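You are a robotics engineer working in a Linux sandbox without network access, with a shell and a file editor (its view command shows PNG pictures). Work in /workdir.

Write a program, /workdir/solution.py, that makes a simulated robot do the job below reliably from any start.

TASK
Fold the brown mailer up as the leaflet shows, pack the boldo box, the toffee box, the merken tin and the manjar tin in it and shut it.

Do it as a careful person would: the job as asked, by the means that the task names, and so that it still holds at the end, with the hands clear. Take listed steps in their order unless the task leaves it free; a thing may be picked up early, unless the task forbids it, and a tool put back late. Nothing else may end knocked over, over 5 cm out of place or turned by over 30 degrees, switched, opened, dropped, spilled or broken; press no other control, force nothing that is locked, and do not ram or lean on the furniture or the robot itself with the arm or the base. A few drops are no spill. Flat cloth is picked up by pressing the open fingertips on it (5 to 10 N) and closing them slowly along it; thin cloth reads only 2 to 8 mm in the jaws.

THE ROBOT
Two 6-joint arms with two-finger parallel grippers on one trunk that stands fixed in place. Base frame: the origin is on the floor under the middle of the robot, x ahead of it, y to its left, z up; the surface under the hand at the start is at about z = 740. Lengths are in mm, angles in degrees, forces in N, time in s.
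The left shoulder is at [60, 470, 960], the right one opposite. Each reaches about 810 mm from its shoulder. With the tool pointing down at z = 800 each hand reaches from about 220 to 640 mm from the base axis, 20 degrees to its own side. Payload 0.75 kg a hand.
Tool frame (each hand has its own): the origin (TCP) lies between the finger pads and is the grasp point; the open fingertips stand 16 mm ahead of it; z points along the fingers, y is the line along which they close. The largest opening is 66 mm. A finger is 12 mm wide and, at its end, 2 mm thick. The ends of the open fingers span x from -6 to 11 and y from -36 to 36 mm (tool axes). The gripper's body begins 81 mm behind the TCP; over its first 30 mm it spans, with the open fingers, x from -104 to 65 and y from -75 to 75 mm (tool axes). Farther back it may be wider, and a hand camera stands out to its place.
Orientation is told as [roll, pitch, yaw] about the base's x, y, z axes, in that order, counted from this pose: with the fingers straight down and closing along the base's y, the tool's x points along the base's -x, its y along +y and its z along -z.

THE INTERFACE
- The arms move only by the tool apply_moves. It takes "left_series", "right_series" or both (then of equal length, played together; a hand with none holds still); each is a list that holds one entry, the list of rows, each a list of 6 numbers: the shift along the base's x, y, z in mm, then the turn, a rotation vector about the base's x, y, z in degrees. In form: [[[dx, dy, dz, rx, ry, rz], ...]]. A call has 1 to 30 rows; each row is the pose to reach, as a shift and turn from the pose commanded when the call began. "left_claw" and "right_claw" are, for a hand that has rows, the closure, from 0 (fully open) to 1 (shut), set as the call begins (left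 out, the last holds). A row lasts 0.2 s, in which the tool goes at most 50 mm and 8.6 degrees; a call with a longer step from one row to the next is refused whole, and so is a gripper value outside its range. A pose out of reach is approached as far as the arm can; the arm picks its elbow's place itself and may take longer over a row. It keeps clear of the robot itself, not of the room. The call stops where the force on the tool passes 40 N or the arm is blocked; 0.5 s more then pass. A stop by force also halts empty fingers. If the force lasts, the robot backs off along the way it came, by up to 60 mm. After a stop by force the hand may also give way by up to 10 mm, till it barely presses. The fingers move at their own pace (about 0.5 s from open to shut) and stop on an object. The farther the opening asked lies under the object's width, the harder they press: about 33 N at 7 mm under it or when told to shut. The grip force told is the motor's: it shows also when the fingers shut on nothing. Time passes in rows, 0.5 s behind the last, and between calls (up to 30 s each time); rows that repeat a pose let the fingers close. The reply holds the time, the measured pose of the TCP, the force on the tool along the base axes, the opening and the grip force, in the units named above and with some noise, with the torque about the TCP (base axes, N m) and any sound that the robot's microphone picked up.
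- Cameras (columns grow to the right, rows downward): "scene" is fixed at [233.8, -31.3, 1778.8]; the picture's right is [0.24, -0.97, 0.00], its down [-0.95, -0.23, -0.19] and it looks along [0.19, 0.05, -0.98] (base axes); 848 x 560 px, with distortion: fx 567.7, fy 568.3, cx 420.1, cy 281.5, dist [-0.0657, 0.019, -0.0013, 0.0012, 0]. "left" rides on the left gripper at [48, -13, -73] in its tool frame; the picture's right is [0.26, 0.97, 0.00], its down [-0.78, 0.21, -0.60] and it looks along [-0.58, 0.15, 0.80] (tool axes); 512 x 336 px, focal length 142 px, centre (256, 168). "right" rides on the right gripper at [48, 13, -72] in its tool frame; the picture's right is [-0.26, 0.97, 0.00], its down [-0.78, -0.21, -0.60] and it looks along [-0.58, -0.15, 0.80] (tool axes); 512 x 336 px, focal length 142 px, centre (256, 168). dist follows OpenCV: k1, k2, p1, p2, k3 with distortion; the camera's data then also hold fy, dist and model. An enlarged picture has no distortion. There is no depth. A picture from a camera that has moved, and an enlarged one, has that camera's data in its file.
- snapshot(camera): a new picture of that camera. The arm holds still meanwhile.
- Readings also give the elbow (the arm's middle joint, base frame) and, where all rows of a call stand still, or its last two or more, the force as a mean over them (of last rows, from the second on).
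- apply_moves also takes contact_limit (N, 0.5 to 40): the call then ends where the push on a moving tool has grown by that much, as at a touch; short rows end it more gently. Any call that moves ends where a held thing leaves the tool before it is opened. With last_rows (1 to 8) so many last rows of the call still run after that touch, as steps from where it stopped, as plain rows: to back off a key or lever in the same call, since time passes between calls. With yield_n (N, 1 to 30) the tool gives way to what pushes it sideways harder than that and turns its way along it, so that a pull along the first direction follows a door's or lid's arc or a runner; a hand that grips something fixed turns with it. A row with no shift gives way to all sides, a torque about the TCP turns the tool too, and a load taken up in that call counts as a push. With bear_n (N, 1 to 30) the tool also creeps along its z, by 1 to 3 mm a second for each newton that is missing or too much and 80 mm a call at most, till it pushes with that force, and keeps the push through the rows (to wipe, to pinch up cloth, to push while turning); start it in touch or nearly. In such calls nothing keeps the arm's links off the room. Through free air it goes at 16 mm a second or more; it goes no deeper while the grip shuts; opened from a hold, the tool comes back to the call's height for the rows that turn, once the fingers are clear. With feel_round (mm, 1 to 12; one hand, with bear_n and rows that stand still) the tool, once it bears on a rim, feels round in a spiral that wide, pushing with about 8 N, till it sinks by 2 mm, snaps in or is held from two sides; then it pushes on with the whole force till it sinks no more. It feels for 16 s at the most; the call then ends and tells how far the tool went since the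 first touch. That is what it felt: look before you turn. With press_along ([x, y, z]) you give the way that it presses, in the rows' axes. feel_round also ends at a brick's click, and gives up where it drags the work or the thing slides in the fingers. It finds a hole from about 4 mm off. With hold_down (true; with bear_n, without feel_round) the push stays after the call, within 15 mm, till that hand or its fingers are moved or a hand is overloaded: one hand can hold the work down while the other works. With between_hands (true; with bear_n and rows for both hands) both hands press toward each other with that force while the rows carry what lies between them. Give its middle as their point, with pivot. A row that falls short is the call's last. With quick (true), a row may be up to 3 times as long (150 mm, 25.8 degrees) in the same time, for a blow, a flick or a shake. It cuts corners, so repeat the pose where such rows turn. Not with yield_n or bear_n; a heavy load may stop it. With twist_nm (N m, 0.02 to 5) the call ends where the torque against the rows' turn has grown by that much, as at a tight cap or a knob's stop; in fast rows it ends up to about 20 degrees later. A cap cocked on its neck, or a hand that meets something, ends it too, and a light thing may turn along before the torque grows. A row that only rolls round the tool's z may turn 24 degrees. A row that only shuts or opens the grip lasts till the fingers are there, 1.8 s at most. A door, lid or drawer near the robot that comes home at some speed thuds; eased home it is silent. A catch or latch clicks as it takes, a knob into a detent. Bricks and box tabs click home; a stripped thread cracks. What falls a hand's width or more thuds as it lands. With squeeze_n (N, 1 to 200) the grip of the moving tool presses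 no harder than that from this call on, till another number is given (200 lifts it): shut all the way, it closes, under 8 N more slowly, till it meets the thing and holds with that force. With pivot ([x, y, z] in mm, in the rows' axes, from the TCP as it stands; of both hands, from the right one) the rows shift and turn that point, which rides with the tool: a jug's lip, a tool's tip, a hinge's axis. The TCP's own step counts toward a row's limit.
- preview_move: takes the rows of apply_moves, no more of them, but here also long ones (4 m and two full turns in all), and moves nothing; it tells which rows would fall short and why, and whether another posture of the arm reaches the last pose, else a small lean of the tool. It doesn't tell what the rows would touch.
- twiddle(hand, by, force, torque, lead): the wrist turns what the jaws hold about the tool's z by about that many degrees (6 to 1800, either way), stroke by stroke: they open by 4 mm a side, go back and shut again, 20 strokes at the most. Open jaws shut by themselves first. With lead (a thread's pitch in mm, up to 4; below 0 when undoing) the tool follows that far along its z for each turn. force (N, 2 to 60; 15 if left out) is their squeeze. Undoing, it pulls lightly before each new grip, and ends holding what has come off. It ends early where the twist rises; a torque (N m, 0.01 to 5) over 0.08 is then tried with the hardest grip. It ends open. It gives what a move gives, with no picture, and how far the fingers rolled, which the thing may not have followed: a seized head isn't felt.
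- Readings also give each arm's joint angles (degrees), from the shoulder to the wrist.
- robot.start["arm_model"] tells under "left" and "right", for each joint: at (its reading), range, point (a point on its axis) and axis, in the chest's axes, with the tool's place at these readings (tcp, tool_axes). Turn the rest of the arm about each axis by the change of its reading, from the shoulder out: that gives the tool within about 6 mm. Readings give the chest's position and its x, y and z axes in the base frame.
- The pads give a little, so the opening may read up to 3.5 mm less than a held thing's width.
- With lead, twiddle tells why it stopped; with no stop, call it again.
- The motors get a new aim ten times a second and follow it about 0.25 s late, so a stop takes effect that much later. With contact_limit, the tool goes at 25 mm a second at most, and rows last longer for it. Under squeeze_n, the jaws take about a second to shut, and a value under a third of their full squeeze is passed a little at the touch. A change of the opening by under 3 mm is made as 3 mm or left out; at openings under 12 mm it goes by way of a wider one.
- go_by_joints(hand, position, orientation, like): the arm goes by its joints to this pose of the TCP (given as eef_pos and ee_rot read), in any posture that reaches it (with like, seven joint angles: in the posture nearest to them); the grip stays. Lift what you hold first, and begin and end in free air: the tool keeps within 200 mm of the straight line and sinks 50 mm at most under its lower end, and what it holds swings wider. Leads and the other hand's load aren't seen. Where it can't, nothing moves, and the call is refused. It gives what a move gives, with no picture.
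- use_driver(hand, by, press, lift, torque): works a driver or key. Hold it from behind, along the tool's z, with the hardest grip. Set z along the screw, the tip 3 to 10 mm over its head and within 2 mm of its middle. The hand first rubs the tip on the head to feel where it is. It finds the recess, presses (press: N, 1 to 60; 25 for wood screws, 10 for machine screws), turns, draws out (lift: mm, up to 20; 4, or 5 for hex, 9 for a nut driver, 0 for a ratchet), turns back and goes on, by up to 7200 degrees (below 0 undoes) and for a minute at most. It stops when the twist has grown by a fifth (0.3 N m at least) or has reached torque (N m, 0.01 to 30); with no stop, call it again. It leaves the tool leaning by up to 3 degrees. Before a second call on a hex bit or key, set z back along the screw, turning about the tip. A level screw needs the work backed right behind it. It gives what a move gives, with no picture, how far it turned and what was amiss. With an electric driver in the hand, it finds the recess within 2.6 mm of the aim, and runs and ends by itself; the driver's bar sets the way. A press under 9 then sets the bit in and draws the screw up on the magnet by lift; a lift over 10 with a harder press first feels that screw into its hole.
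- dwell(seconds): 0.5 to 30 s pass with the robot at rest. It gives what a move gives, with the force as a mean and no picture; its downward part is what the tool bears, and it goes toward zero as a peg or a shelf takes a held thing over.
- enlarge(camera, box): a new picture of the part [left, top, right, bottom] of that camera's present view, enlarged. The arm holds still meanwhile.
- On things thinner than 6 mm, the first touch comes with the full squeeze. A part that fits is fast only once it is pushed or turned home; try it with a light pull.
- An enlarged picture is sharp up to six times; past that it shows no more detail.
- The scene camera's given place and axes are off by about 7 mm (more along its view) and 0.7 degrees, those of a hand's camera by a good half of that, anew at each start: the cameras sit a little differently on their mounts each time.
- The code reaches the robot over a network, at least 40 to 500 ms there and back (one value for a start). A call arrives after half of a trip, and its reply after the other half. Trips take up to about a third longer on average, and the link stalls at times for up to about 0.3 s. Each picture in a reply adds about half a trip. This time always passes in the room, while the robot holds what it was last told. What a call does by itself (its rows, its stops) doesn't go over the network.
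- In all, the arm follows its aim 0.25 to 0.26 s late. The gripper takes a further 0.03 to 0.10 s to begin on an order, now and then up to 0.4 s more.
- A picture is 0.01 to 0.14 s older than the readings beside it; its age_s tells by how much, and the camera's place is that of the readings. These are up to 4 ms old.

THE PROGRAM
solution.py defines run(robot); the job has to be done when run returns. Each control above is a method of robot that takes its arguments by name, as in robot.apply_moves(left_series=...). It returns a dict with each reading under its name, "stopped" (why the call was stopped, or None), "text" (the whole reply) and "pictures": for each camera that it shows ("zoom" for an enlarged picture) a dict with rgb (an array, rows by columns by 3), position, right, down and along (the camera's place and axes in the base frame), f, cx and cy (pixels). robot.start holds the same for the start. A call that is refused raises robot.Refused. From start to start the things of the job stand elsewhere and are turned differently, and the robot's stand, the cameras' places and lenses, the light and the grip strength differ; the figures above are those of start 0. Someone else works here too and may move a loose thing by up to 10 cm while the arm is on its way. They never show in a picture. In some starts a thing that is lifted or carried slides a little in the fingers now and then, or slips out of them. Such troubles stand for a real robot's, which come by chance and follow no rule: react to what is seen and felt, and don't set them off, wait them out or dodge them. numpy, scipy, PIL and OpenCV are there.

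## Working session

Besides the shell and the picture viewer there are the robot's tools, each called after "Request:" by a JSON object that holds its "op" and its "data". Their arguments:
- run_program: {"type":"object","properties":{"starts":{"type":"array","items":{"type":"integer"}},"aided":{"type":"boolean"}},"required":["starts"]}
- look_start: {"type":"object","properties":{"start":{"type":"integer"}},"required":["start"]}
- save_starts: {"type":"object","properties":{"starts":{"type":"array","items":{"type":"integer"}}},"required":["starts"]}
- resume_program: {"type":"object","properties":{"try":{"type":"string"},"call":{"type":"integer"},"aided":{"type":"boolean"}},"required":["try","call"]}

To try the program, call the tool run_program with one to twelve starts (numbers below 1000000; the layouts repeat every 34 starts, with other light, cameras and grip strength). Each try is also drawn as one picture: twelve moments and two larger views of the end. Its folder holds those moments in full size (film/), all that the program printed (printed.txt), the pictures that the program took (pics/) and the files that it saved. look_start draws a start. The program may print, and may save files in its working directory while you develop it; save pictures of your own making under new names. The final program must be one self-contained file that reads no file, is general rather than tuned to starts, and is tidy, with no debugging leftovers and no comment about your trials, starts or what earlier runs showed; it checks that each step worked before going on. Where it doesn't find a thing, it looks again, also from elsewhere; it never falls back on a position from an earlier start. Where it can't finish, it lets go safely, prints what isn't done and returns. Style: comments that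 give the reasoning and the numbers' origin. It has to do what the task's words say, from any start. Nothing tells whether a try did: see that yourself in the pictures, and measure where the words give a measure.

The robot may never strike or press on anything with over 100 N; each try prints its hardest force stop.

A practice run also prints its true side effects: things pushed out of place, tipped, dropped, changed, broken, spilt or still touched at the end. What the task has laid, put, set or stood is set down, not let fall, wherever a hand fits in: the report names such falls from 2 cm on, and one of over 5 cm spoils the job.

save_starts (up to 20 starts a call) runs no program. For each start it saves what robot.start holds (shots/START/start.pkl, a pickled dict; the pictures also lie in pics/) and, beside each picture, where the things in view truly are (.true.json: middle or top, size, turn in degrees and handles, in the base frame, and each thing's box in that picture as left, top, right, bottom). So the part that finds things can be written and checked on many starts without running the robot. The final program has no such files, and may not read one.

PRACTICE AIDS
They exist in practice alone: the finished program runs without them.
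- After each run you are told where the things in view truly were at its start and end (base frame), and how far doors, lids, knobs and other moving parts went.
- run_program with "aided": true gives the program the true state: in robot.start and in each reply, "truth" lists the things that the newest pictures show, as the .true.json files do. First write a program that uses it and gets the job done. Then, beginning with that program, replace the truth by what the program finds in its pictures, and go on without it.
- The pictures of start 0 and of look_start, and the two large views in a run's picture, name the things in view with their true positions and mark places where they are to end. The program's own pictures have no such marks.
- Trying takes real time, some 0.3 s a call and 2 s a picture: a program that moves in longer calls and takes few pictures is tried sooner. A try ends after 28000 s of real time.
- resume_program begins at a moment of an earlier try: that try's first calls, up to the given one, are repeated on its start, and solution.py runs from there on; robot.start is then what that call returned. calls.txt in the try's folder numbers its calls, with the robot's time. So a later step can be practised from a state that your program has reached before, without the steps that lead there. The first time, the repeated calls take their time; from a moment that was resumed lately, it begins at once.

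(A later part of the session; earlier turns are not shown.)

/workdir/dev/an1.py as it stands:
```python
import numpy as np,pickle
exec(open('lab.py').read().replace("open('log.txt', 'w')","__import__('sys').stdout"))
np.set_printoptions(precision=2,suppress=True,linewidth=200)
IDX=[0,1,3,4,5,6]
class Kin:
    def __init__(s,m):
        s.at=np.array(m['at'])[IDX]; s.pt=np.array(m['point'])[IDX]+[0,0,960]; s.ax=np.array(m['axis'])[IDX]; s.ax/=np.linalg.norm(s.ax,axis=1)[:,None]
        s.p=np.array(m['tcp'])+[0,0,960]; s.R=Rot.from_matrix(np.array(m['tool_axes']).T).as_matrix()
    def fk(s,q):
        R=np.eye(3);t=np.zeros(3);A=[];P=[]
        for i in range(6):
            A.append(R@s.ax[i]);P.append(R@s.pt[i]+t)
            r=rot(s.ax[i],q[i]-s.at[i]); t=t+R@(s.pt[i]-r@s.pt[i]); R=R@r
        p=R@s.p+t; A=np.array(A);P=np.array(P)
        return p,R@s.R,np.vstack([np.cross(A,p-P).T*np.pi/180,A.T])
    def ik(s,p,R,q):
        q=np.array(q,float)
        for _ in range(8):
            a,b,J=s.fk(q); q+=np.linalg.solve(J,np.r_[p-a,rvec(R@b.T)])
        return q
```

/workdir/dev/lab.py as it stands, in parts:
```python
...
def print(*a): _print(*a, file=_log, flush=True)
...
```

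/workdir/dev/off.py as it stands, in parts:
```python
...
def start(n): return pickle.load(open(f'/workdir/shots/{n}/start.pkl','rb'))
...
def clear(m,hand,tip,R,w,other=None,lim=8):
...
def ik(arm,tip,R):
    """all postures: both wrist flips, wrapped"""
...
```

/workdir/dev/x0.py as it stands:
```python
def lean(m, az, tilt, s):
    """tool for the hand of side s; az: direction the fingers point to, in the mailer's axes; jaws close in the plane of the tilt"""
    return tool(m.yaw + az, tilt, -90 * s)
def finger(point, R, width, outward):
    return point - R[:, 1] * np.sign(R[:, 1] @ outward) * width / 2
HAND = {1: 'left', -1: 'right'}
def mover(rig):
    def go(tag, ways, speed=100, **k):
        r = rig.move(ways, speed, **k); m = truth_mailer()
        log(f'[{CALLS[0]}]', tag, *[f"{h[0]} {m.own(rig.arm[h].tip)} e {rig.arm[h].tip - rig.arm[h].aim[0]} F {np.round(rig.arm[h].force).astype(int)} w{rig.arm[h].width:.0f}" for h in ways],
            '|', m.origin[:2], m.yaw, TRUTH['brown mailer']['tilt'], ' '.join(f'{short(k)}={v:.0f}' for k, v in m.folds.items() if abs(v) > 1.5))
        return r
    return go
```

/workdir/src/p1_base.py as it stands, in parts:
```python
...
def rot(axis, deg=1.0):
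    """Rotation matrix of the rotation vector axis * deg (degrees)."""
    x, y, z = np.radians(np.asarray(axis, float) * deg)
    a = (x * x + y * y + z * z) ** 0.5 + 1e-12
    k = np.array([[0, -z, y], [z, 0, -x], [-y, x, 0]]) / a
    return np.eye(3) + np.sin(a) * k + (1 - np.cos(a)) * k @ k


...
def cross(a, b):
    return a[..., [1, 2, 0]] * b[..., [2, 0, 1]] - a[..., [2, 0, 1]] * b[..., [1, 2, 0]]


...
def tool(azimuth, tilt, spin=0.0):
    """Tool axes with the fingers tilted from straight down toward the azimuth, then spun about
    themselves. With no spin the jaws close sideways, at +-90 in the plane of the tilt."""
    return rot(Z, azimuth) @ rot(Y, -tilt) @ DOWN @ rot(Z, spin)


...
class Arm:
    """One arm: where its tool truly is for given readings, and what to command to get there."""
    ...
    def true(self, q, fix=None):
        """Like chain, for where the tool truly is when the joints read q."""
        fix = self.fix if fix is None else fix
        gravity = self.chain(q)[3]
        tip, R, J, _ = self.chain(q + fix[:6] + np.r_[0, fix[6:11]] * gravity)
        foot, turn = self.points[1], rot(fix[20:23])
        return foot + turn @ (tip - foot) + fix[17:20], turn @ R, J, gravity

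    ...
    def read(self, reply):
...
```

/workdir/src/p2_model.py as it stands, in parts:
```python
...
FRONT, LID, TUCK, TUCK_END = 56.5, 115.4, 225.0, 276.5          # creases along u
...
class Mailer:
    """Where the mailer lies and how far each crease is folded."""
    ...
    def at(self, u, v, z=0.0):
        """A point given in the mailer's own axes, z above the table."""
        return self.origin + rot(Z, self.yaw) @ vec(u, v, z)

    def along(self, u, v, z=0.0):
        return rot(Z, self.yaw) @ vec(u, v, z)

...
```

```bash
cd /workdir/dev; for f in harness.py off.py vis0.py mont.py; do echo "#### $f"; cat $f; done
```

```text
#### harness.py

# ---------------------------------------------------------------- practice harness
import pickle, base64, traceback, builtins
np.set_printoptions(precision=1, suppress=True, linewidth=220)
_log = open('log.txt', 'w')
def log(*a): builtins.print(*a, file=_log, flush=True)
TRUTH = {}; CALLS = [0]; MARKS = {}; LAST = {}
SHORT = {'left': 'L', 'right': 'R', 'front': 'f', 'back': 'b', 'outer': 'out', 'inner': 'in', 'wall': '', 'lid wing': 'wing', ' flap': '', ' ': ''}
def short(k):
    for a, b in SHORT.items(): k = k.replace(a, b)
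    return k
def note_truth(r):
    for t in r.get('truth') or []: TRUTH[t['name'].replace('brown mailer ', '')] = t
def angles(tag=''):
    if 'brown mailer' not in TRUTH: return
    m = TRUTH['brown mailer']
    log('   >>', tag, m['centre'], m['yaw'] + 90, 'tilt', m['tilt'], ' '.join(f"{short(k)}={t['now']:.0f}" for k, t in sorted(TRUTH.items()) if abs(t.get('now', 0)) > 0.9))
def show(rig, tag, hs=HANDS, M=None):
    f = (lambda p: p) if M is None else M
    log(f"[{CALLS[0]}] {tag}", *[f"| {h[0]} {f(rig.arm[h].tip)} err {rig.arm[h].tip - rig.arm[h].aim[0]} F {np.round(rig.arm[h].force).astype(int)} w {rig.arm[h].width:.1f}" for h in hs])
class Logged:
    def __init__(s, robot): s._r = robot; s.start = robot.start; s.Refused = robot.Refused; note_truth(robot.start)
    def __getattr__(s, k):
        f = getattr(s._r, k)
        def g(*a, **kw):
            r = f(*a, **kw); CALLS[0] += 1; note_truth(r); LAST['r'] = r
            extra = [l for l in r['text'].split('\n') if l and not l.startswith(('t:', 'stops so far', 'left_', 'right_', 'chest', 'left joints', 'right joints', 'truth', 'picture'))]
            if extra and k not in ('snapshot', 'enlarge'): log(f'   ![{CALLS[0]}]', ' / '.join(extra)[:300])
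            return r
        return g
def _flat(o):
    if isinstance(o, Logged) or type(o).__name__ == 'Watched': return ('@robot',)
    if globals().get(type(o).__name__) is type(o): return ('@obj', id(o), type(o).__name__, _flat(o.__dict__))
    if type(o) is dict: return {k: _flat(v) for k, v in o.items()}
    if type(o) in (list, tuple): return type(o)(_flat(v) for v in o)
    return o
def _build(o, robot, seen):
    if type(o) is tuple and o and isinstance(o[0], str) and o[0] == '@robot': return robot
    if type(o) is tuple and o and isinstance(o[0], str) and o[0] == '@obj':
        if o[1] not in seen:
            c = globals()[o[2]]; seen[o[1]] = x = c.__new__(c); x.__dict__.update(_build(o[3], robot, seen))
        return seen[o[1]]
    if type(o) is dict: return {k: _build(v, robot, seen) for k, v in o.items()}
    if type(o) in (list, tuple): return type(o)(_build(v, robot, seen) for v in o)
    return o
def mark(name, obj):
    """state to resume from"""
    sc = {k: v for k, v in LAST.get('scene', {}).items() if k != 'rgb'}
    MARKS[name] = (CALLS[0], pickle.dumps((_flat(obj), TRUTH, sc)))
    pickle.dump(MARKS, open('marks.pkl', 'wb')); log(f'--- mark {name} at call {CALLS[0]}')
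def restore(robot):
    CALLS[0] = RESUME[0]; obj, truth, sc = pickle.loads(base64.b64decode(RESUME[1]))
    TRUTH.update(truth); note_truth(robot.start); LAST['scene'] = sc
    return _build(obj, robot, {})
def zoom(rig, P, half=150):
    p = LAST.get('scene') or rig.robot.start['pictures'].get('scene') or rig.picture('scene'); LAST['scene'] = p
    d = np.array(P) - p['position']; z = d @ p['along']
    c = vec(p['cx'] + p['f'] * (d @ p['right']) / z, p['cy'] + p['f'] * (d @ p['down']) / z); w = half * p['f'] / z
    return rig.take(rig.robot.enlarge(camera='scene', box=[int(c[0] - 1.5 * w), int(c[1] - w), int(c[0] + 1.5 * w), int(c[1] + w)]))['pictures']['zoom']
def true_frame():
    m = TRUTH['brown mailer']; return vec(*m['centre'][:2], 740), rot(Z, m['yaw'] + 90)
def M(u, v, z=0.):
    o, R = true_frame(); return o + R @ vec(u, v, z)
def Mi(p):
    o, R = true_frame(); return R.T @ (p - o)
def guarded(f):
    def run(robot):
        try: f(Logged(robot))
        except Exception: log(traceback.format_exc()[-900:]); builtins.print('EXC', traceback.format_exc()[-200:])
    return run
def truth_mailer():
    m = TRUTH['brown mailer']; f = {}
    for k, t in TRUTH.items():
        if 'now' in t:
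            n = k.replace(' wall top', ' top').replace(' wall', '').replace('lid wing', 'wing').replace(' flap', ''); f[n] = t['now']
    return Mailer([*m['centre'][:2], 740], m['yaw'] + 90, f)
#### off.py
import pickle, glob, numpy as np
exec(''.join(open(f).read() for f in sorted(glob.glob('/workdir/src/p*.py'))))
exec(open('/workdir/dev/x0.py').read())
np.set_printoptions(precision=1, suppress=True, linewidth=200)
def start(n): return pickle.load(open(f'/workdir/shots/{n}/start.pkl','rb'))
def track(arm, poses, q=None, n=12):
    """joints along straight legs; returns list of q or None"""
    q = arm.q if q is None else q; out=[]
    p0,R0 = arm.true(q)[:2]
    for p1,R1 in poses:
        w = rvec(R1@R0.T)
        for k in range(1,n+1):
            q2 = arm.solve(arm.true, p0+(p1-p0)*k/n, rot(w,k/n)@R0, q)
            if q2 is None: out.append(None); return out
            q=q2
        out.append(q); p0,R0=p1,R1
    return out
def boxpts(x0,x1,y0,y1,d0,d1,n=5):
    g=np.array(np.meshgrid(*[np.linspace(0,1,n)]*3)).reshape(3,-1).T; g=g[((g==0)|(g==1)).any(1)]
    return np.array([x0,y0,-d0])+g*[x1-x0,y1-y0,d0-d1]
def hull(w,hand):
    P={}
    for nm,s in (('fing+',1),('fing-',-1)):
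        pts=[]
        for d in (0,4,8,13,19,26,34,42,51,60,74,88):
            hx=np.interp(d,[0,60,68,88],[7,30,30,20]); t=np.interp(d,[0,58,88],[2,27,25])
            pts+=[(x,s*(w/2+y),-d) for x in np.linspace(-hx,hx,5) for y in (0,t/2,t)]
        P[nm]=np.array(pts)
    P['rail']=np.vstack([boxpts(-32,24,y,y+38,88,111,4) for y in (-76,-38,0,38)])
    P['motor']=boxpts(-35,20,-22,22,111,150,4); P['wrist']=boxpts(-28,28,-32,32,150,230)
    P['d405']=np.array([(x,y,-d) for x0,d0,x1,d1 in((-104,110,-55,128),(-107,135,-70,150),(-55,128,-35,135)) for k in np.linspace(0,1,5) for x,d in [(x0+k*(x1-x0),d0+k*(d1-d0))] for y in np.linspace(-24,24,4)])
    c=-13*SIDE[hand]; P['cube']=boxpts(36,63,c-13,c+13,84,108,3)
    return P
def polydist(P,poly):
    a=poly; b=np.roll(poly,-1,0); e=b-a; d=P[:,None]-a
    t=np.clip((d*e).sum(2)/np.maximum((e*e).sum(1),1e-9),0,1); dist=np.linalg.norm(d-t[...,None]*e,axis=2).min(1)
    cr=((a[:,1]>P[:,None,1])!=(b[:,1]>P[:,None,1]))&(P[:,None,0]<a[:,0]+(P[:,None,1]-a[:,1])*e[:,0]/np.where(e[:,1]==0,1e-9,e[:,1]))
    return np.where(cr.sum(1)%2==1,0,dist),np.where(cr.sum(1)%2==1,dist,0)
def clear(m,hand,tip,R,w,other=None,lim=8):
    out=[]; H={k:tip+p@R.T for k,p in hull(w,hand).items()}
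    for k,P in H.items():
        z=P[:,2].min()-740
        if z<lim: out.append(f'{k}/table {z:.0f}')
        pl=np.maximum(P[:,0]-164,P[:,2]-828).min()
        if pl<lim: out.append(f'{k}/plate {pl:.0f}')
        for n in PANELS:
            Q,t=m.frame(n); L=(P-t)@Q; o,i=polydist(L[:,:2],PANELS[n][3]); d=np.hypot(o,L[:,2]).min()-1.4
            ins=o==0
            if ins.any() and L[ins,2].min()<0<L[ins,2].max(): d=-min(-L[ins,2].min(),L[ins,2].max(),i[np.abs(L[:,2])<12].max(initial=0))-1.4
            if d<lim and (t+Q@vec(*PANELS[n][3].mean(0),0))[2]>743: out.append(f'{k}/{n} {d:.0f}')
    if other:
        O=np.vstack([other[1]+p@other[2].T for p in hull(other[3],other[0]).values()]); A=np.vstack(list(H.values()))
        from scipy.spatial import cKDTree; out.append(f'hands {cKDTree(O).query(A)[0].min():.0f}')
    return ', '.join(out)
def ik(arm,tip,R):
    """all postures: both wrist flips, wrapped"""
    q0=arm.solve(arm.true,tip-215*R[:,2]-215*Z,DOWN,arm.q); out=[]
    if q0 is None: return []
    for q4 in (0,60,-60,120,-120):
        for q5 in (50,-40):
            for q6 in (-100,0,100):
                q=arm.solve(arm.true,tip,R,np.r_[q0[:3],q4,q5,q6])
                if q is not None:
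                    q=(q+180)%360-180
                    if not any(np.abs(q-p).max()<8 for p in out): out.append(q)
        if len(out)>1: break
    return [np.round(q).astype(int) for q in sorted(out,key=lambda q:-q[4])]
#### vis0.py
from an1 import *
from scipy.optimize import least_squares
from scipy.ndimage import map_coordinates
HALF=[(276.5,0),(276.5,66),(274.9,74),(270.3,80.8),(263.5,85.4),(255.5,87),(225,87),(225,92),(218,92.5),(200,141),(164,141),(141,127),(129.5,116.5),(122,107),(117.5,96),(115,100),(112.5,102),(111,127),(97,151),(64,151),(59.5,146.5),(57.5,146.5),(57.5,161.5),(53.5,163),(50,224.5),(-50,224.5),(-53.5,163),(-57.5,161.5),(-57.5,146.5),(-59.5,146.5),(-64,151),(-97,151),(-111,127),(-112.5,102),(-114,100),(-114,11),(-106,7),(-104,0)]
OUT=np.array(HALF+[(u,-v) for u,v in HALF[-2:0:-1]])
def samples(poly,step=4):
    P=[];N=[]
    for a,b in zip(poly,np.roll(poly,-1,0)):
        l=np.linalg.norm(b-a); k=int(l/step)
        for t in (np.arange(k)+.5)/max(k,1):
            p=a+(b-a)*t
            if abs(p[1])>224 and 15<abs(p[0])<44: continue
            P.append(p);N.append([(b-a)[1]/l,-(b-a)[0]/l])
    return np.array(P),np.array(N)
SP,SN=samples(OUT)
def cam(c): return np.array(c['position'],float),Rot.from_matrix(np.c_[c['right'],c['down'],c['along']]).as_matrix()
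def proj(c,pose,P):
    d=(P-pose[0])@pose[1]; z=np.maximum(d[...,2],1); x=d[...,0]/z;y=d[...,1]/z
    if 'dist' in c:
        k1,k2,p1,p2,k3=c['dist']; r2=x*x+y*y; k=1+k1*r2+k2*r2*r2
        x,y=x*k+2*p1*x*y+p2*(r2+2*x*x),y*k+p1*(r2+2*y*y)+2*p2*x*y
    return np.stack([c['cx']+c['f']*x,c['cy']+c.get('fy',c['f'])*y],-1)-0.5
def samp(im,p): return map_coordinates(im,[p[...,1],p[...,0]],order=1,mode='constant',cval=np.nan)
def fit(c,W,dbg=None,ranges=(14,8,4,2.5,2.5)):
    rgb=c['rgb'].astype('f4'); s=rgb.sum(2)+30
    chroma=(rgb[...,0]-rgb[...,2])/s
    card=np.clip(chroma/0.12,0,1)*(s>200)
    dark=cv2.dilate(cv2.morphologyEx((s<230).astype('u1'),cv2.MORPH_OPEN,np.ones((5,5),'u1')),np.ones((5,5),'u1')).astype('f4')
    feat=(rgb[...,0]-0.75*rgb[...,2]); feat/=np.median(feat[card>.8])
    P=W(SP);Pn=W(SP+SN*.5); p0,R0_=cam(c); piv=p0+R0_[:,2]*80
    def pose(x): r=rot(x[3:],1); return piv+r@(p0-piv)+x[:3],r@R0_
    x=np.zeros(6)
    for rg in ranges:
        a=proj(c,pose(x),P); t=np.roll(a,-1,0)-np.roll(a,1,0); T=W(SP+np.c_[-SN[:,1],SN[:,0]]*.5)
        t=proj(c,pose(x),T)-a; t/=np.linalg.norm(t,axis=1)[:,None]+1e-9; n=np.c_[t[:,1],-t[:,0]]; n*=np.sign((n*(proj(c,pose(x),Pn)-a)).sum(1))[:,None]
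        ks=np.arange(-rg-1,rg+1.01,.25); Q=a[:,None]+ks[None,:,None]*n[:,None]
        f=samp(feat if rg<5 else card,Q); g=np.nan_to_num(f[:,:-8]-f[:,8:])*(np.nan_to_num(samp(dark,Q),nan=1)[:,4:-4]<.1); k2=ks[4:-4]
        i=np.argmax(g-0.01*np.abs(k2),1); gm=g[np.arange(len(g)),i]; w=np.clip(g-.7*gm[:,None],0,None)*(np.abs(k2-k2[i][:,None])<1.5); off=(w*k2).sum(1)/(w.sum(1)+1e-9)
        ok=(gm>.35)&(((P-pose(x)[0])@pose(x)[1][:,2])>30); tg=a+n*off[:,None]
        if ok.sum()<20: return None
        r=least_squares(lambda x:np.r_[((proj(c,pose(x),P[ok])-tg[ok])*n[ok]).sum(1),x[:3]/30,x[3:]/10],x,loss='soft_l1' if rg>5 else 'cauchy',f_scale=max(.3,rg/8)); x=r.x
    res=r.fun[:-6]; C=np.linalg.inv(r.jac.T@r.jac)*.3**2
    if dbg is not None:
        im=cv2.resize(c['rgb'][...,::-1],None,fx=2,fy=2)
        for q in proj(c,cam(c),P): cv2.circle(im,tuple(np.int32(np.clip(q*2+1,-9,5000))),1,(255,0,0),-1)
        for q,o in zip(proj(c,pose(x),P),ok): cv2.circle(im,tuple(np.int32(np.clip(q*2+1,-9,5000))),1,(0,255,0) if o else (0,0,255),-1)
        dbg.append(im)
    return pose(x),(np.abs(res)<.7).sum(),np.median(np.abs(res)),np.sqrt(np.diag(C))
if __name__=='__main__':
  out={}
  for st in (20,23,14):
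    am,T,data=pickle.load(open(f'../runs/009_start{st}/data.pkl','rb'))
    m=T['brown mailer']; ks=[k for k in T if 'pivot' in T[k] and ('inner' in k)]
    d=np.array(T['left inner wall']['centre'])-T['right inner wall']['centre']; yaw=np.degrees(np.arctan2(-d[0],d[1]))
    W=lambda P:np.c_[P,np.full(len(P),2.8)]@rot(Z,yaw).T+[*m['centre'][:2],740]
    dbg=[]; out[st]=[]
    for d in data:
        if d['pic'] is None: continue
        h=d['h'];r=d['r'];c=d['pic']; f=fit(c,W,dbg)
        if f is None: continue
        (p,R),n,med,sd=f; p0,Rc=cam(c)
        pr=np.array(r[h+'_eef_pos']); Rr=Rot.from_euler('xyz',r[h+'_ee_rot'],degrees=True).as_matrix()@R0
        dR=R@Rc.T; tip=pr+Rr@TIP; e=p+dR@(tip-p0)-tip
        if st==20: print(st,h,n,'%.2f'%med,'tip',np.round(e,1),'rot',np.round(rvec(dR),1),'tool',np.round(Rr.T@rvec(dR),1),'sd %.1f'%sd[:3].max())
        out[st].append(dict(h=h,q=np.array(r[h+'_joint angles'])[IDX],pr=pr,Rr=Rr,e=e,dR=dR,n=n,med=med,sd=sd,cmd=d['cmd'],camp=Rr.T@(p0-pr),camR=Rr.T@Rc))
    out[st]=(am,out[st])
    if st==20: cv2.imwrite('../tmp/v.png',cv2.resize(np.vstack([np.hstack(dbg[i:i+3]) for i in (0,3,30)]),None,fx=.55,fy=.55,interpolation=cv2.INTER_AREA))
  pickle.dump(out,open('truevsread.pkl','wb'))
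#### mont.py
"""montage of a run's pictures: mont.py rundir pattern cols width [first last]"""
import sys,glob,cv2,numpy as np,os
d,pat,cols,w=sys.argv[1],sys.argv[2],int(sys.argv[3]),int(sys.argv[4])
fs=sorted(f for p in pat.split(',') for f in glob.glob(f'{d}/{p}.png'))
if len(sys.argv)>5: fs=fs[int(sys.argv[5]):int(sys.argv[6]) if len(sys.argv)>6 else None]
h=w*2//3; ims=[]
for f in fs:
    im=cv2.imread(f); k=min(w/im.shape[1],h/im.shape[0]); im=cv2.resize(im,None,fx=k,fy=k,interpolation=cv2.INTER_AREA if k<1 else cv2.INTER_CUBIC)
    im=(255*(im/255.)**0.8).astype(np.uint8)
    o=np.zeros((h,w,3),np.uint8); o[:im.shape[0],:im.shape[1]]=im[:h,:w]
    cv2.putText(o,os.path.basename(f)[:-4],(3,14),0,0.5,(0,255,255),1); ims.append(o)
while len(ims)%cols: ims.append(ims[0]*0)
cv2.imwrite('/workdir/tmp/v.png',np.vstack([np.hstack(ims[i:i+cols]) for i in range(0,len(ims),cols)]))
```

View /workdir/tmp/leaf.png

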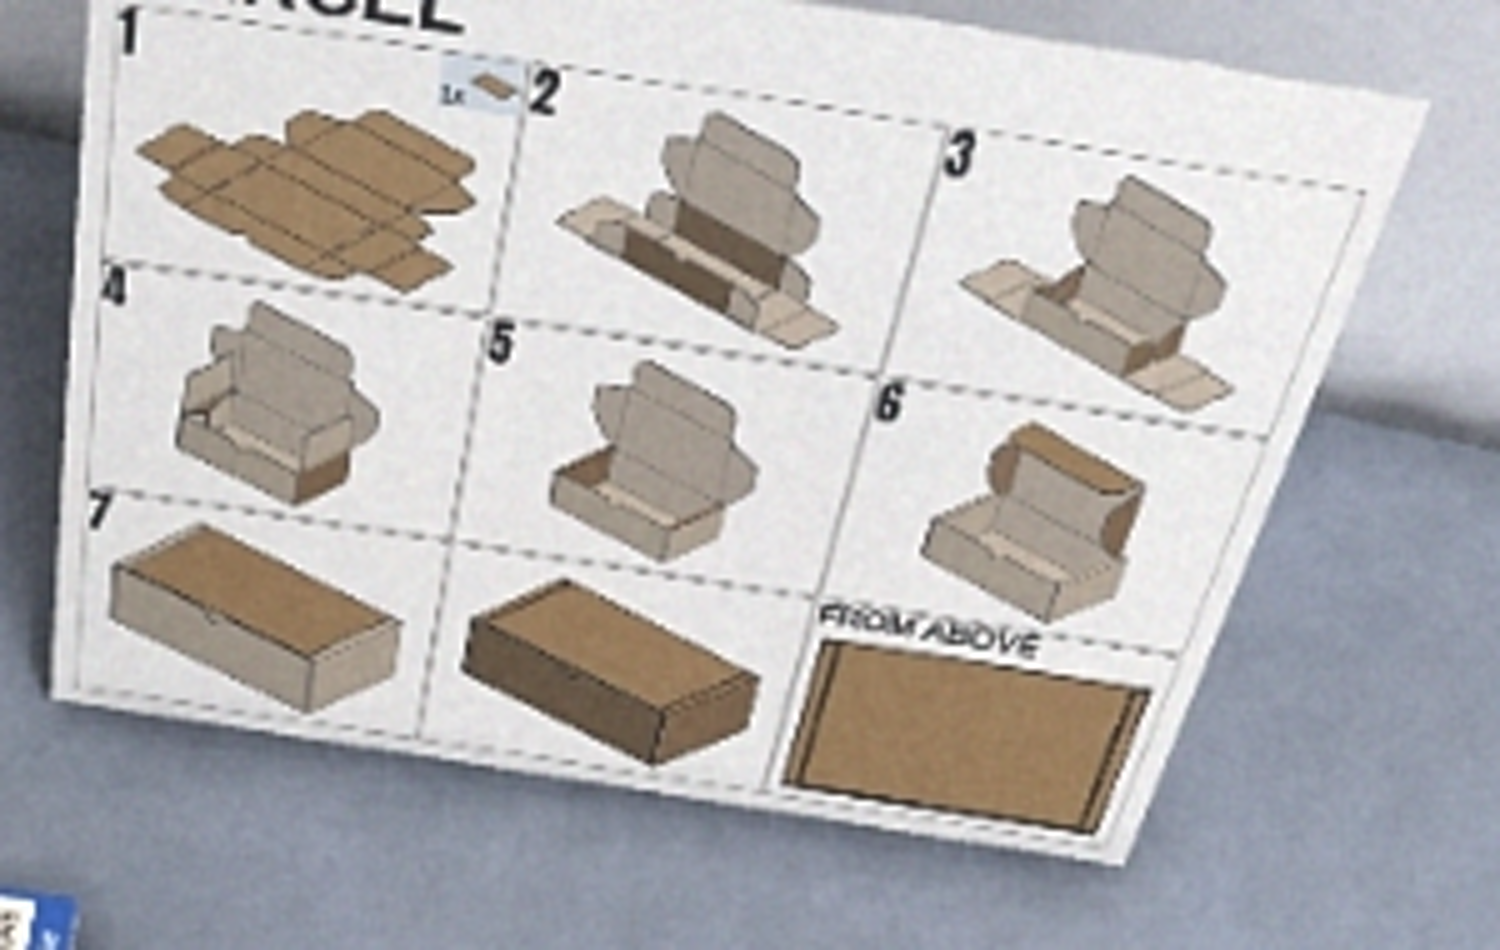

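```bash
cd /workdir; ls runs/042_start23 runs/042_start23/*/ | head -40; cat runs/042_start23/log.txt
```

```text
runs/042_start23:
calls.txt
film
film.png
log.txt
marks.pkl
pics
printed.txt
solution.py

runs/042_start23/film/:
00_0s.png
01_8s.png
02_19s.png
03_26s.png
04_32s.png
05_43s.png
06_53s.png
07_66s.png
08_72s.png
09_103s.png
10_111s.png
11_112s.png

runs/042_start23/pics/:
054_scene.json
054_scene.png
055_zoom.json
055_zoom.png
[28] over r [-80.1 -66.7  94.7] e [ 1.6  3.1 -1.7] F [ 7 10 -3] w50 | [367.  -6.] -7.0 0 f=50
[29] down r [-82.6 -71.5  21.7] e [-1.4 -1.3  0.3] F [1 2 4] w50 | [367.  -6.] -7.0 0 f=50
[30] shut r [-57.7 -71.6  25.5] e [-0.2  5.4  4.1] F [-8 -8  7] w2 | [367.   2.] -6.0 0 f=88
[31] roll110 r [-48.8 -71.7  24.5] e [1.8 5.2 4.3] F [-6 -6 14] w2 | [367.   2.] -6.0 0 f=109
      T [0.12, -0.31, 0.0] rot err [ 0.6 -0.7  0.3]
[32] roll130 r [-41.4 -71.8  20.7] e [3.2 5.1 3.9] F [-7 -5 12] w2 | [367.   2.] -6.0 0 f=130
      T [0.16, -0.22, -0.18] rot err [ 0.7 -0.7 -0.6]
[33] roll138 r [-39.4 -72.1  18.8] e [3.1 4.9 4. ] F [-8 -6 13] w2 | [367.   2.] -6.0 0 f=136
      T [0.18, -0.32, -0.19] rot err [ 0.6 -0.6 -0.6]
[34] roll144 r [-38.6 -72.1  18. ] e [2.6 4.9 4.8] F [-10  -8  14] w2 | [367.   2.] -6.0 0 f=140 Lfear=-6 Rfear=-6
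      T [0.05, -0.46, -0.12] rot err [ 0.8 -0.5 -0.2]
[36] held r [-38.2 -72.3  17. ] e [3.  4.7 3.8] F [ 0  0 11] w2 | [367.   2.] -6.0 0 f=143 Lfear=-13 Rfear=-13
[37] back r [-57.6 -72.2  25.7] e [3.3 5.9 4.3] F [ 3  4 -5] w2 | [371.   2.] -7.0 0 f=88
[38] open r [-60.6 -77.1  21.3] e [0.8 1.2 0. ] F [ 4  5 -8] w24 | [371.   2.] -7.0 0 f=85
[39] up r [-65.2 -77.8  92.3] e [2.2 0.3 1.2] F [ 2  1 -8] w24 | [371.   2.] -7.0 0 f=85
--- mark front at call 39
```

```bash
cd /workdir/dev; cat > _t.py <<'E'
exec(open('off.py').read())
st=start(23)
def fpose(m,s,e,th,tau,v,r,spin):
    o=m.along(e,0); a=cross(o,Z); T=rot(a,th-90); H=m.at(e*FRONT,s*v,1.4)
    return H+T@(r*Z), T@rot(m.along(1,0),-s*tau)@tool(m.yaw,0,spin*s)
s=1;h='left';arm=Arm(h,st)
for (x,y,yaw) in ((340,0,0),(340,50,-15),(280,0,0)):
  print('====',x,y,yaw)
  for e,name,oth in ((1,'back',{'front':85}),(-1,'front',{'back':50})):
    for tau,v,r in ((35,122,33),(42,118,35)):
      print(name,tau,v,r)
      for th in (45,70,90,110,125,142):
        m=Mailer((x,y,740),yaw,{name:th}|oth)
        p,R=fpose(m,s,e,th,tau,v,r,-90)
        c=', '.join(k for k in clear(m,h,p,R,3).split(', ') if not (k.startswith('fing') and (name in k or (e==1 and 'wing' in k))))
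        print('  ',th,ik(arm,p,R),c)
E
timeout 500 python3 _t.py
```

```text
==== 340 0 0
back 35 122 33
   45 [array([ 25, 114, -45,  60, 118, 156]), array([ 25,  59,  66,  50,  84, 110]), array([  25,   59,   66, -130,  -84,  -70])] cube/left wing -1
   70 [array([29, 42, 90, 50, 57, 93]), array([  29,   42,   90, -130,  -57,  -87])] cube/left wing -1
   90 [array([ 33,  33, 107,  60,  34,  74]), array([  33,   33,  107, -120,  -34, -106])] cube/left wing -1
   110 [array([ 40,  28, 121, 114,  17,  14]), array([  40,   28,  121,  -66,  -17, -166])] cube/left wing -1
   125 [array([ 46,  30, 128, 172,  26, -47]), array([ 46,  30, 128,  -8, -26, 133])] cube/left wing -1
   142 [array([  52,   37,  133, -168,   50,  -68]), array([ 52,  37, 133,  12, -50, 112])] rail/table -5, rail/left front ear 2, cube/left wing -1
back 42 118 35
   45 [array([ 23,  58,  71,  57,  80, 105]), array([  24,   58,   71, -123,  -80,  -75])] rail/table 4, cube/left wing -1
   70 [array([27, 42, 94, 59, 56, 84]), array([  27,   42,   94, -121,  -56,  -96])] cube/left wing -1
   90 [array([ 31,  34, 109,  74,  36,  59]), array([  31,   34,  109, -106,  -36, -121])] cube/left wing -1
   110 [array([ 37,  30, 122, 120,  26,   5]), array([  37,   30,  122,  -60,  -26, -175])] cube/left wing -1
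   125 [array([ 42,  32, 129, 159,  35, -38]), array([ 42,  32, 129, -21, -35, 142])] cube/left wing -1
   142 [array([ 48,  39, 133, 179,  55, -62]), array([ 48,  39, 133,  -1, -55, 118])] rail/table -10, rail/left front ear 7, cube/left wing -1
front 35 122 33
   45 [array([  71,   31,  143, -152,   50,  -64]), array([ 71,  31, 143,  28, -50, 116])] rail/plate -32, motor/plate 1, wrist/plate -5
   70 [array([ 56,  21, 138, 164,  20, -24]), array([ 56,  21, 138, -16, -20, 156])] rail/plate 5
   90 [array([ 45,  23, 128,  85,  24,  56]), array([  45,   23,  128,  -95,  -24, -124])] 
   110 [array([ 37,  31, 115,  63,  45,  82]), array([  37,   31,  115, -117,  -45,  -98])] 
   125 [array([ 33,  39, 105,  58,  60,  92]), array([  33,   39,  105, -122,  -60,  -88])] 
   142 [array([ 30,  50,  93,  58,  76, 102]), array([  30,   50,   93, -122,  -76,  -78])] rail/table -5, rail/left back ear 0
front 42 118 35
   45 [array([  67,   33,  145, -164,   57,  -57]), array([ 67,  33, 145,  16, -57, 123])] rail/table 4, rail/plate -29, motor/plate 2, wrist/plate -6
   70 [array([ 53,  24, 140, 156,  30, -19]), array([ 53,  24, 140, -24, -30, 161])] rail/plate 6
   90 [array([ 43,  25, 130, 102,  30,  37]), array([  43,   25,  130,  -78,  -30, -143])] 
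   110 [array([ 35,  32, 118,  75,  46,  70]), array([  35,   32,  118, -105,  -46, -110])] 
   125 [array([ 32,  39, 109,  68,  59,  84]), array([  32,   39,  109, -112,  -59,  -96])] 
   142 [array([29, 49, 98, 65, 74, 96]), array([  29,   49,   98, -115,  -74,  -84])] rail/table -10, rail/left back ear 7
==== 340 50 -15
back 35 122 33
   45 [array([ 23,  97, -13,  51, 122, 131]), array([ 23,  74,  34,  43, 106, 112]), array([  23,   74,   34, -137, -106,  -68]), array([  23,   97,  -13, -129, -122,  -49])] cube/left wing -1
   70 [array([25, 50, 74, 40, 73, 88]), array([  25,   50,   74, -140,  -73,  -92])] cube/left wing -1
   90 [array([26, 38, 96, 48, 49, 67]), array([  26,   38,   96, -132,  -49, -113])] cube/left wing -1
   110 [array([ 28,  31, 114,  79,  30,  27]), array([  28,   31,  114, -101,  -30, -153])] cube/left wing -1
   125 [array([ 30,  31, 125, 123,  31, -23]), array([ 30,  31, 124, -57, -31, 157])] cube/left wing -1
   142 [array([ 32,  37, 132, 152,  50, -60]), array([ 32,  37, 132, -28, -50, 120])] rail/table -5, rail/left front ear 2, cube/left wing -1
back 42 118 35
   45 [array([ 22,  71,  42,  48, 101, 109]), array([  22,   71,   42, -132, -101,  -71])] rail/table 4, cube/left wing -1
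   70 [array([23, 50, 77, 47, 73, 83]), array([  23,   50,   77, -133,  -73,  -97])] cube/left wing -1
   90 [array([24, 39, 97, 57, 52, 59]), array([  24,   39,   97, -123,  -52, -121])] cube/left wing -1
   110 [array([ 26,  34, 114,  85,  38,  19]), array([  26,   34,  114,  -95,  -38, -161])] cube/left wing -1
   125 [array([ 27,  34, 123, 116,  39, -20]), array([ 27,  34, 123, -64, -39, 160])] cube/left wing -1
   142 [array([ 29,  39, 130, 141,  54, -55]), array([ 29,  39, 130, -39, -54, 125])] rail/table -10, rail/left front ear 7, cube/left wing -1
front 35 122 33
   45 [array([ 41,  30, 151, 162,  56, -61]), array([ 41,  30, 151, -18, -56, 119])] 
   70 [array([ 34,  21, 139, 109,  29,  -2]), array([ 34,  21, 139, -71, -29, 178])] 
   90 [array([ 30,  25, 124,  62,  39,  52]), array([  30,   25,  124, -118,  -39, -128])] 
   110 [array([ 27,  34, 107,  46,  59,  76]), array([  27,   34,  107, -134,  -59, -104])] 
   125 [array([26, 44, 94, 43, 75, 88]), array([  26,   44,   94, -137,  -75,  -92])] 
   142 [array([ 25,  56,  79,  43,  92, 100]), array([  25,   56,   79, -137,  -91,  -80])] rail/table -5, rail/left back ear 0
front 42 118 35
   45 [array([ 35,  33, 150, 149,  61, -58]), array([ 35,  33, 150, -31, -61, 122])] rail/table 4
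   70 [array([ 30,  24, 138, 108,  38,  -5]), array([ 30,  24, 138, -72, -38, 175])] 
   90 [array([ 27,  27, 125,  71,  44,  41]), array([  27,   27,  125, -109,  -44, -139])] 
   110 [array([ 25,  36, 109,  54,  60,  69]), array([  25,   36,  109, -126,  -60, -111])] 
   125 [array([24, 44, 97, 49, 74, 83]), array([  24,   44,   97, -131,  -74,  -97])] 
   142 [array([23, 55, 83, 48, 89, 96]), array([  23,   55,   83, -132,  -89,  -84])] rail/table -10, rail/left back ear 7
==== 280 0 0
back 35 122 33
   45 [array([ 28,  51,  85,  53,  76, 103]), array([  28,   51,   85, -127,  -76,  -77])] cube/left wing -1
   70 [array([ 33,  36, 105,  56,  50,  87]), array([  33,   36,  105, -124,  -50,  -93])] cube/left wing -1
   90 [array([ 39,  27, 119,  71,  28,  65]), array([  39,   27,  119, -109,  -28, -115])] cube/left wing -1
   110 [array([ 47,  24, 131, 142,  17,  -9]), array([ 47,  24, 131, -38, -17, 172])] cube/left wing -1
   125 [array([  55,   27,  137, -174,   32,  -53]), array([ 55,  27, 137,   6, -32, 127])] cube/left wing -1
   142 [array([  63,   36,  139, -157,   55,  -68]), array([ 63,  36, 139,  23, -55, 112])] rail/table -5, rail/left front ear 2, wrist/plate 4, cube/left wing -1
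back 42 118 35
   45 [array([26, 50, 89, 61, 73, 97]), array([  26,   50,   89, -119,  -73,  -82])] rail/table 4, cube/left wing -1
   70 [array([ 31,  36, 108,  67,  50,  77]), array([  31,   36,  108, -113,  -50, -103])] cube/left wing -1
   90 [array([ 37,  29, 121,  88,  33,  48]), array([  37,   29,  121,  -92,  -33, -132])] cube/left wing -1
   110 [array([ 44,  26, 132, 140,  28,  -9]), array([ 44,  26, 132, -40, -28, 171])] cube/left wing -1
   125 [array([ 51,  29, 138, 172,  40, -44]), array([ 51,  29, 138,  -8, -40, 136])] cube/left wing -1
   142 [array([  59,   38,  140, -170,   61,  -63]), array([ 59,  38, 140,  10, -61, 117])] rail/table -10, rail/left front ear 7, wrist/plate 5, cube/left wing -1
front 35 122 33
   45 [array([  86,   31,  146, -137,   52,  -63]), array([ 86,  31, 146,  43, -52, 117])] fing+/plate -32, fing-/plate -11, rail/plate -67, motor/plate -29, wrist/plate -10, d405/plate -28, cube/plate -0
   70 [array([  67,   19,  144, -174,   23,  -35]), array([ 67,  19, 144,   6, -23, 145])] fing+/plate -1, rail/plate -31, motor/plate 3, d405/plate 3
   90 [array([ 54,  19, 137, 105,  21,  43]), array([  54,   19,  137,  -75,  -21, -137])] rail/plate 0
   110 [array([ 43,  26, 126,  73,  40,  76]), array([  43,   26,  126, -107,  -40, -104])] 
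   125 [array([ 38,  34, 117,  66,  54,  86]), array([  38,   34,  117, -114,  -54,  -94])] 
   142 [array([ 34,  44, 107,  63,  70,  95]), array([  34,   44,  107, -117,  -70,  -85])] rail/table -5, rail/left back ear 0
front 42 118 35
   45 [array([  83,   33,  148, -150,   59,  -55]), array([ 83,  33, 148,  30, -59, 125])] fing+/plate -31, fing-/plate -10, rail/table 4, rail/plate -67, motor/plate -29, wrist/plate -19, d405/plate -30, cube/plate -1
   70 [array([ 65,  22, 146, 174,  34, -27]), array([ 65,  22, 146,  -6, -34, 153])] fing+/plate -1, rail/plate -38, motor/plate 3, d405/plate 2
   90 [array([ 52,  21, 139, 121,  29,  25]), array([  52,   21,  139,  -59,  -29, -155])] rail/plate -8
   110 [array([ 42,  27, 129,  87,  42,  62]), array([  42,   27,  129,  -93,  -42, -118])] 
   125 [array([ 37,  35, 121,  76,  55,  77]), array([  37,   35,  121, -104,  -55, -103])] 
   142 [array([ 33,  44, 111,  71,  69,  89]), array([  33,   44,  111, -109,  -69,  -91])] rail/table -10, rail/left back ear 7
```

```bash
cd /workdir; python3 - <<'E'
import cv2,numpy as np,json
ims=[]
for n in (0,3,7,11,18,23,27,30,33):
    im=cv2.imread(f'shots/{n}/pics/000_scene.png'); im=cv2.resize(im,(636,420),interpolation=cv2.INTER_AREA); cv2.putText(im,str(n),(5,20),0,.7,(0,255,255),2); ims.append(im)
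cv2.imwrite('tmp/v.png',np.vstack([np.hstack(ims[i:i+3]) for i in (0,3,6)]))
for n in range(34):
    T=json.load(open(f'shots/{n}/pics/000_scene.true.json'))
    T=T if isinstance(T,list) else T.get('things',T)
    T={t['name']:t for t in T}
    m=T['brown mailer']; o=np.array(m['centre'][:2]); a=np.radians(m['yaw']+90); R=np.array([[np.cos(a),-np.sin(a)],[np.sin(a),np.cos(a)]])
    print(n,o.astype(int),int(m['yaw']+90),'|',' '.join(f"{k[:6]}({int(t['centre'][0])},{int(t['centre'][1])})" for k,t in T.items() if 'mailer' not in k))
E
```

```text
0 [347  40] -36 | boldo (343,378) toffee(577,122) merken(473,-253) manjar(618,-209)
1 [333 -65] 9 | boldo (368,284) toffee(501,174) merken(282,-374) manjar(609,-241)
2 [288 151] -17 | boldo (510,290) toffee(547,485) merken(442,-199) manjar(521,-90)
3 [301  95] -19 | boldo (537,434) toffee(406,459) merken(555,-187) manjar(338,-149)
4 [ 304 -147] -28 | boldo (534,96) toffee(410,175) merken(347,-405) manjar(540,-354)
5 [282 135] -18 | boldo (504,330) toffee(590,232) merken(277,-277) manjar(467,-241)
6 [270  22] 13 | boldo (429,362) toffee(470,234) merken(499,-197) manjar(456,-286)
7 [309 -96] 3 | boldo (482,172) toffee(318,315) merken(538,-390) manjar(548,-212)
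8 [260 106] -19 | boldo (420,282) toffee(504,256) merken(377,-177) manjar(544,-110)
9 [271  31] 10 | boldo (298,351) toffee(465,261) merken(411,-192) manjar(486,-163)
10 [362 -86] 30 | boldo (335,170) toffee(419,192) merken(310,-313) manjar(546,-286)
11 [384  99] 23 | boldo (527,422) toffee(656,379) merken(498,-167) manjar(478,-317)
12 [243 -43] -23 | boldo (482,114) toffee(432,291) merken(563,-426) manjar(476,-268)
13 [327  55] -13 | boldo (488,275) toffee(586,220) merken(309,-247) manjar(425,-197)
14 [333  17] -14 | boldo (327,416) toffee(390,308) merken(424,-280) manjar(530,-280)
15 [344  85] -15 | boldo (422,418) toffee(595,272) merken(436,-213) manjar(558,-184)
16 [326  84] -18 | boldo (416,470) toffee(502,244) merken(403,-215) manjar(573,-221)
17 [323 120] -22 | boldo (545,337) toffee(393,392) merken(335,-331) manjar(310,-199)
18 [291  43] -13 | boldo (465,224) toffee(329,349) merken(583,-188) manjar(405,-208)
19 [359 -94] 30 | boldo (315,292) toffee(426,164) merken(311,-391) manjar(578,-286)
20 [313   2] 0 | boldo (413,261) toffee(558,157) merken(308,-301) manjar(527,-396)
21 [313  46] 26 | boldo (422,344) toffee(598,285) merken(279,-195) manjar(440,-180)
22 [362  36] 18 | boldo (689,359) toffee(518,340) merken(613,-116) manjar(405,-237)
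23 [358 -11] -6 | boldo (606,305) toffee(384,352) merken(440,-312) manjar(524,-247)
24 [285  55] -5 | boldo (410,296) toffee(626,300) merken(410,-136) manjar(459,-279)
25 [284 -40] -6 | boldo (346,418) toffee(502,173) merken(400,-322) manjar(491,-224)
26 [ 357 -134] -26 | boldo (329,123) toffee(536,183) merken(711,-334) manjar(495,-454)
27 [233  42] 2 | boldo (526,301) toffee(397,347) merken(406,-156) manjar(557,-126)
28 [332  84] 11 | boldo (467,410) toffee(468,322) merken(422,-382) manjar(646,-150)
29 [333   8] -28 | boldo (367,314) toffee(540,295) merken(611,-229) manjar(433,-289)
30 [276 -87] -17 | boldo (488,300) toffee(520,184) merken(427,-469) manjar(360,-358)
31 [244 -64] -1 | boldo (412,409) toffee(428,292) merken(404,-356) manjar(507,-235)
32 [283  16] 4 | boldo (555,277) toffee(338,295) merken(544,-257) manjar(434,-216)
33 [335  77] 11 | boldo (306,412) toffee(574,447) merken(528,-107) manjar(512,-264)
```

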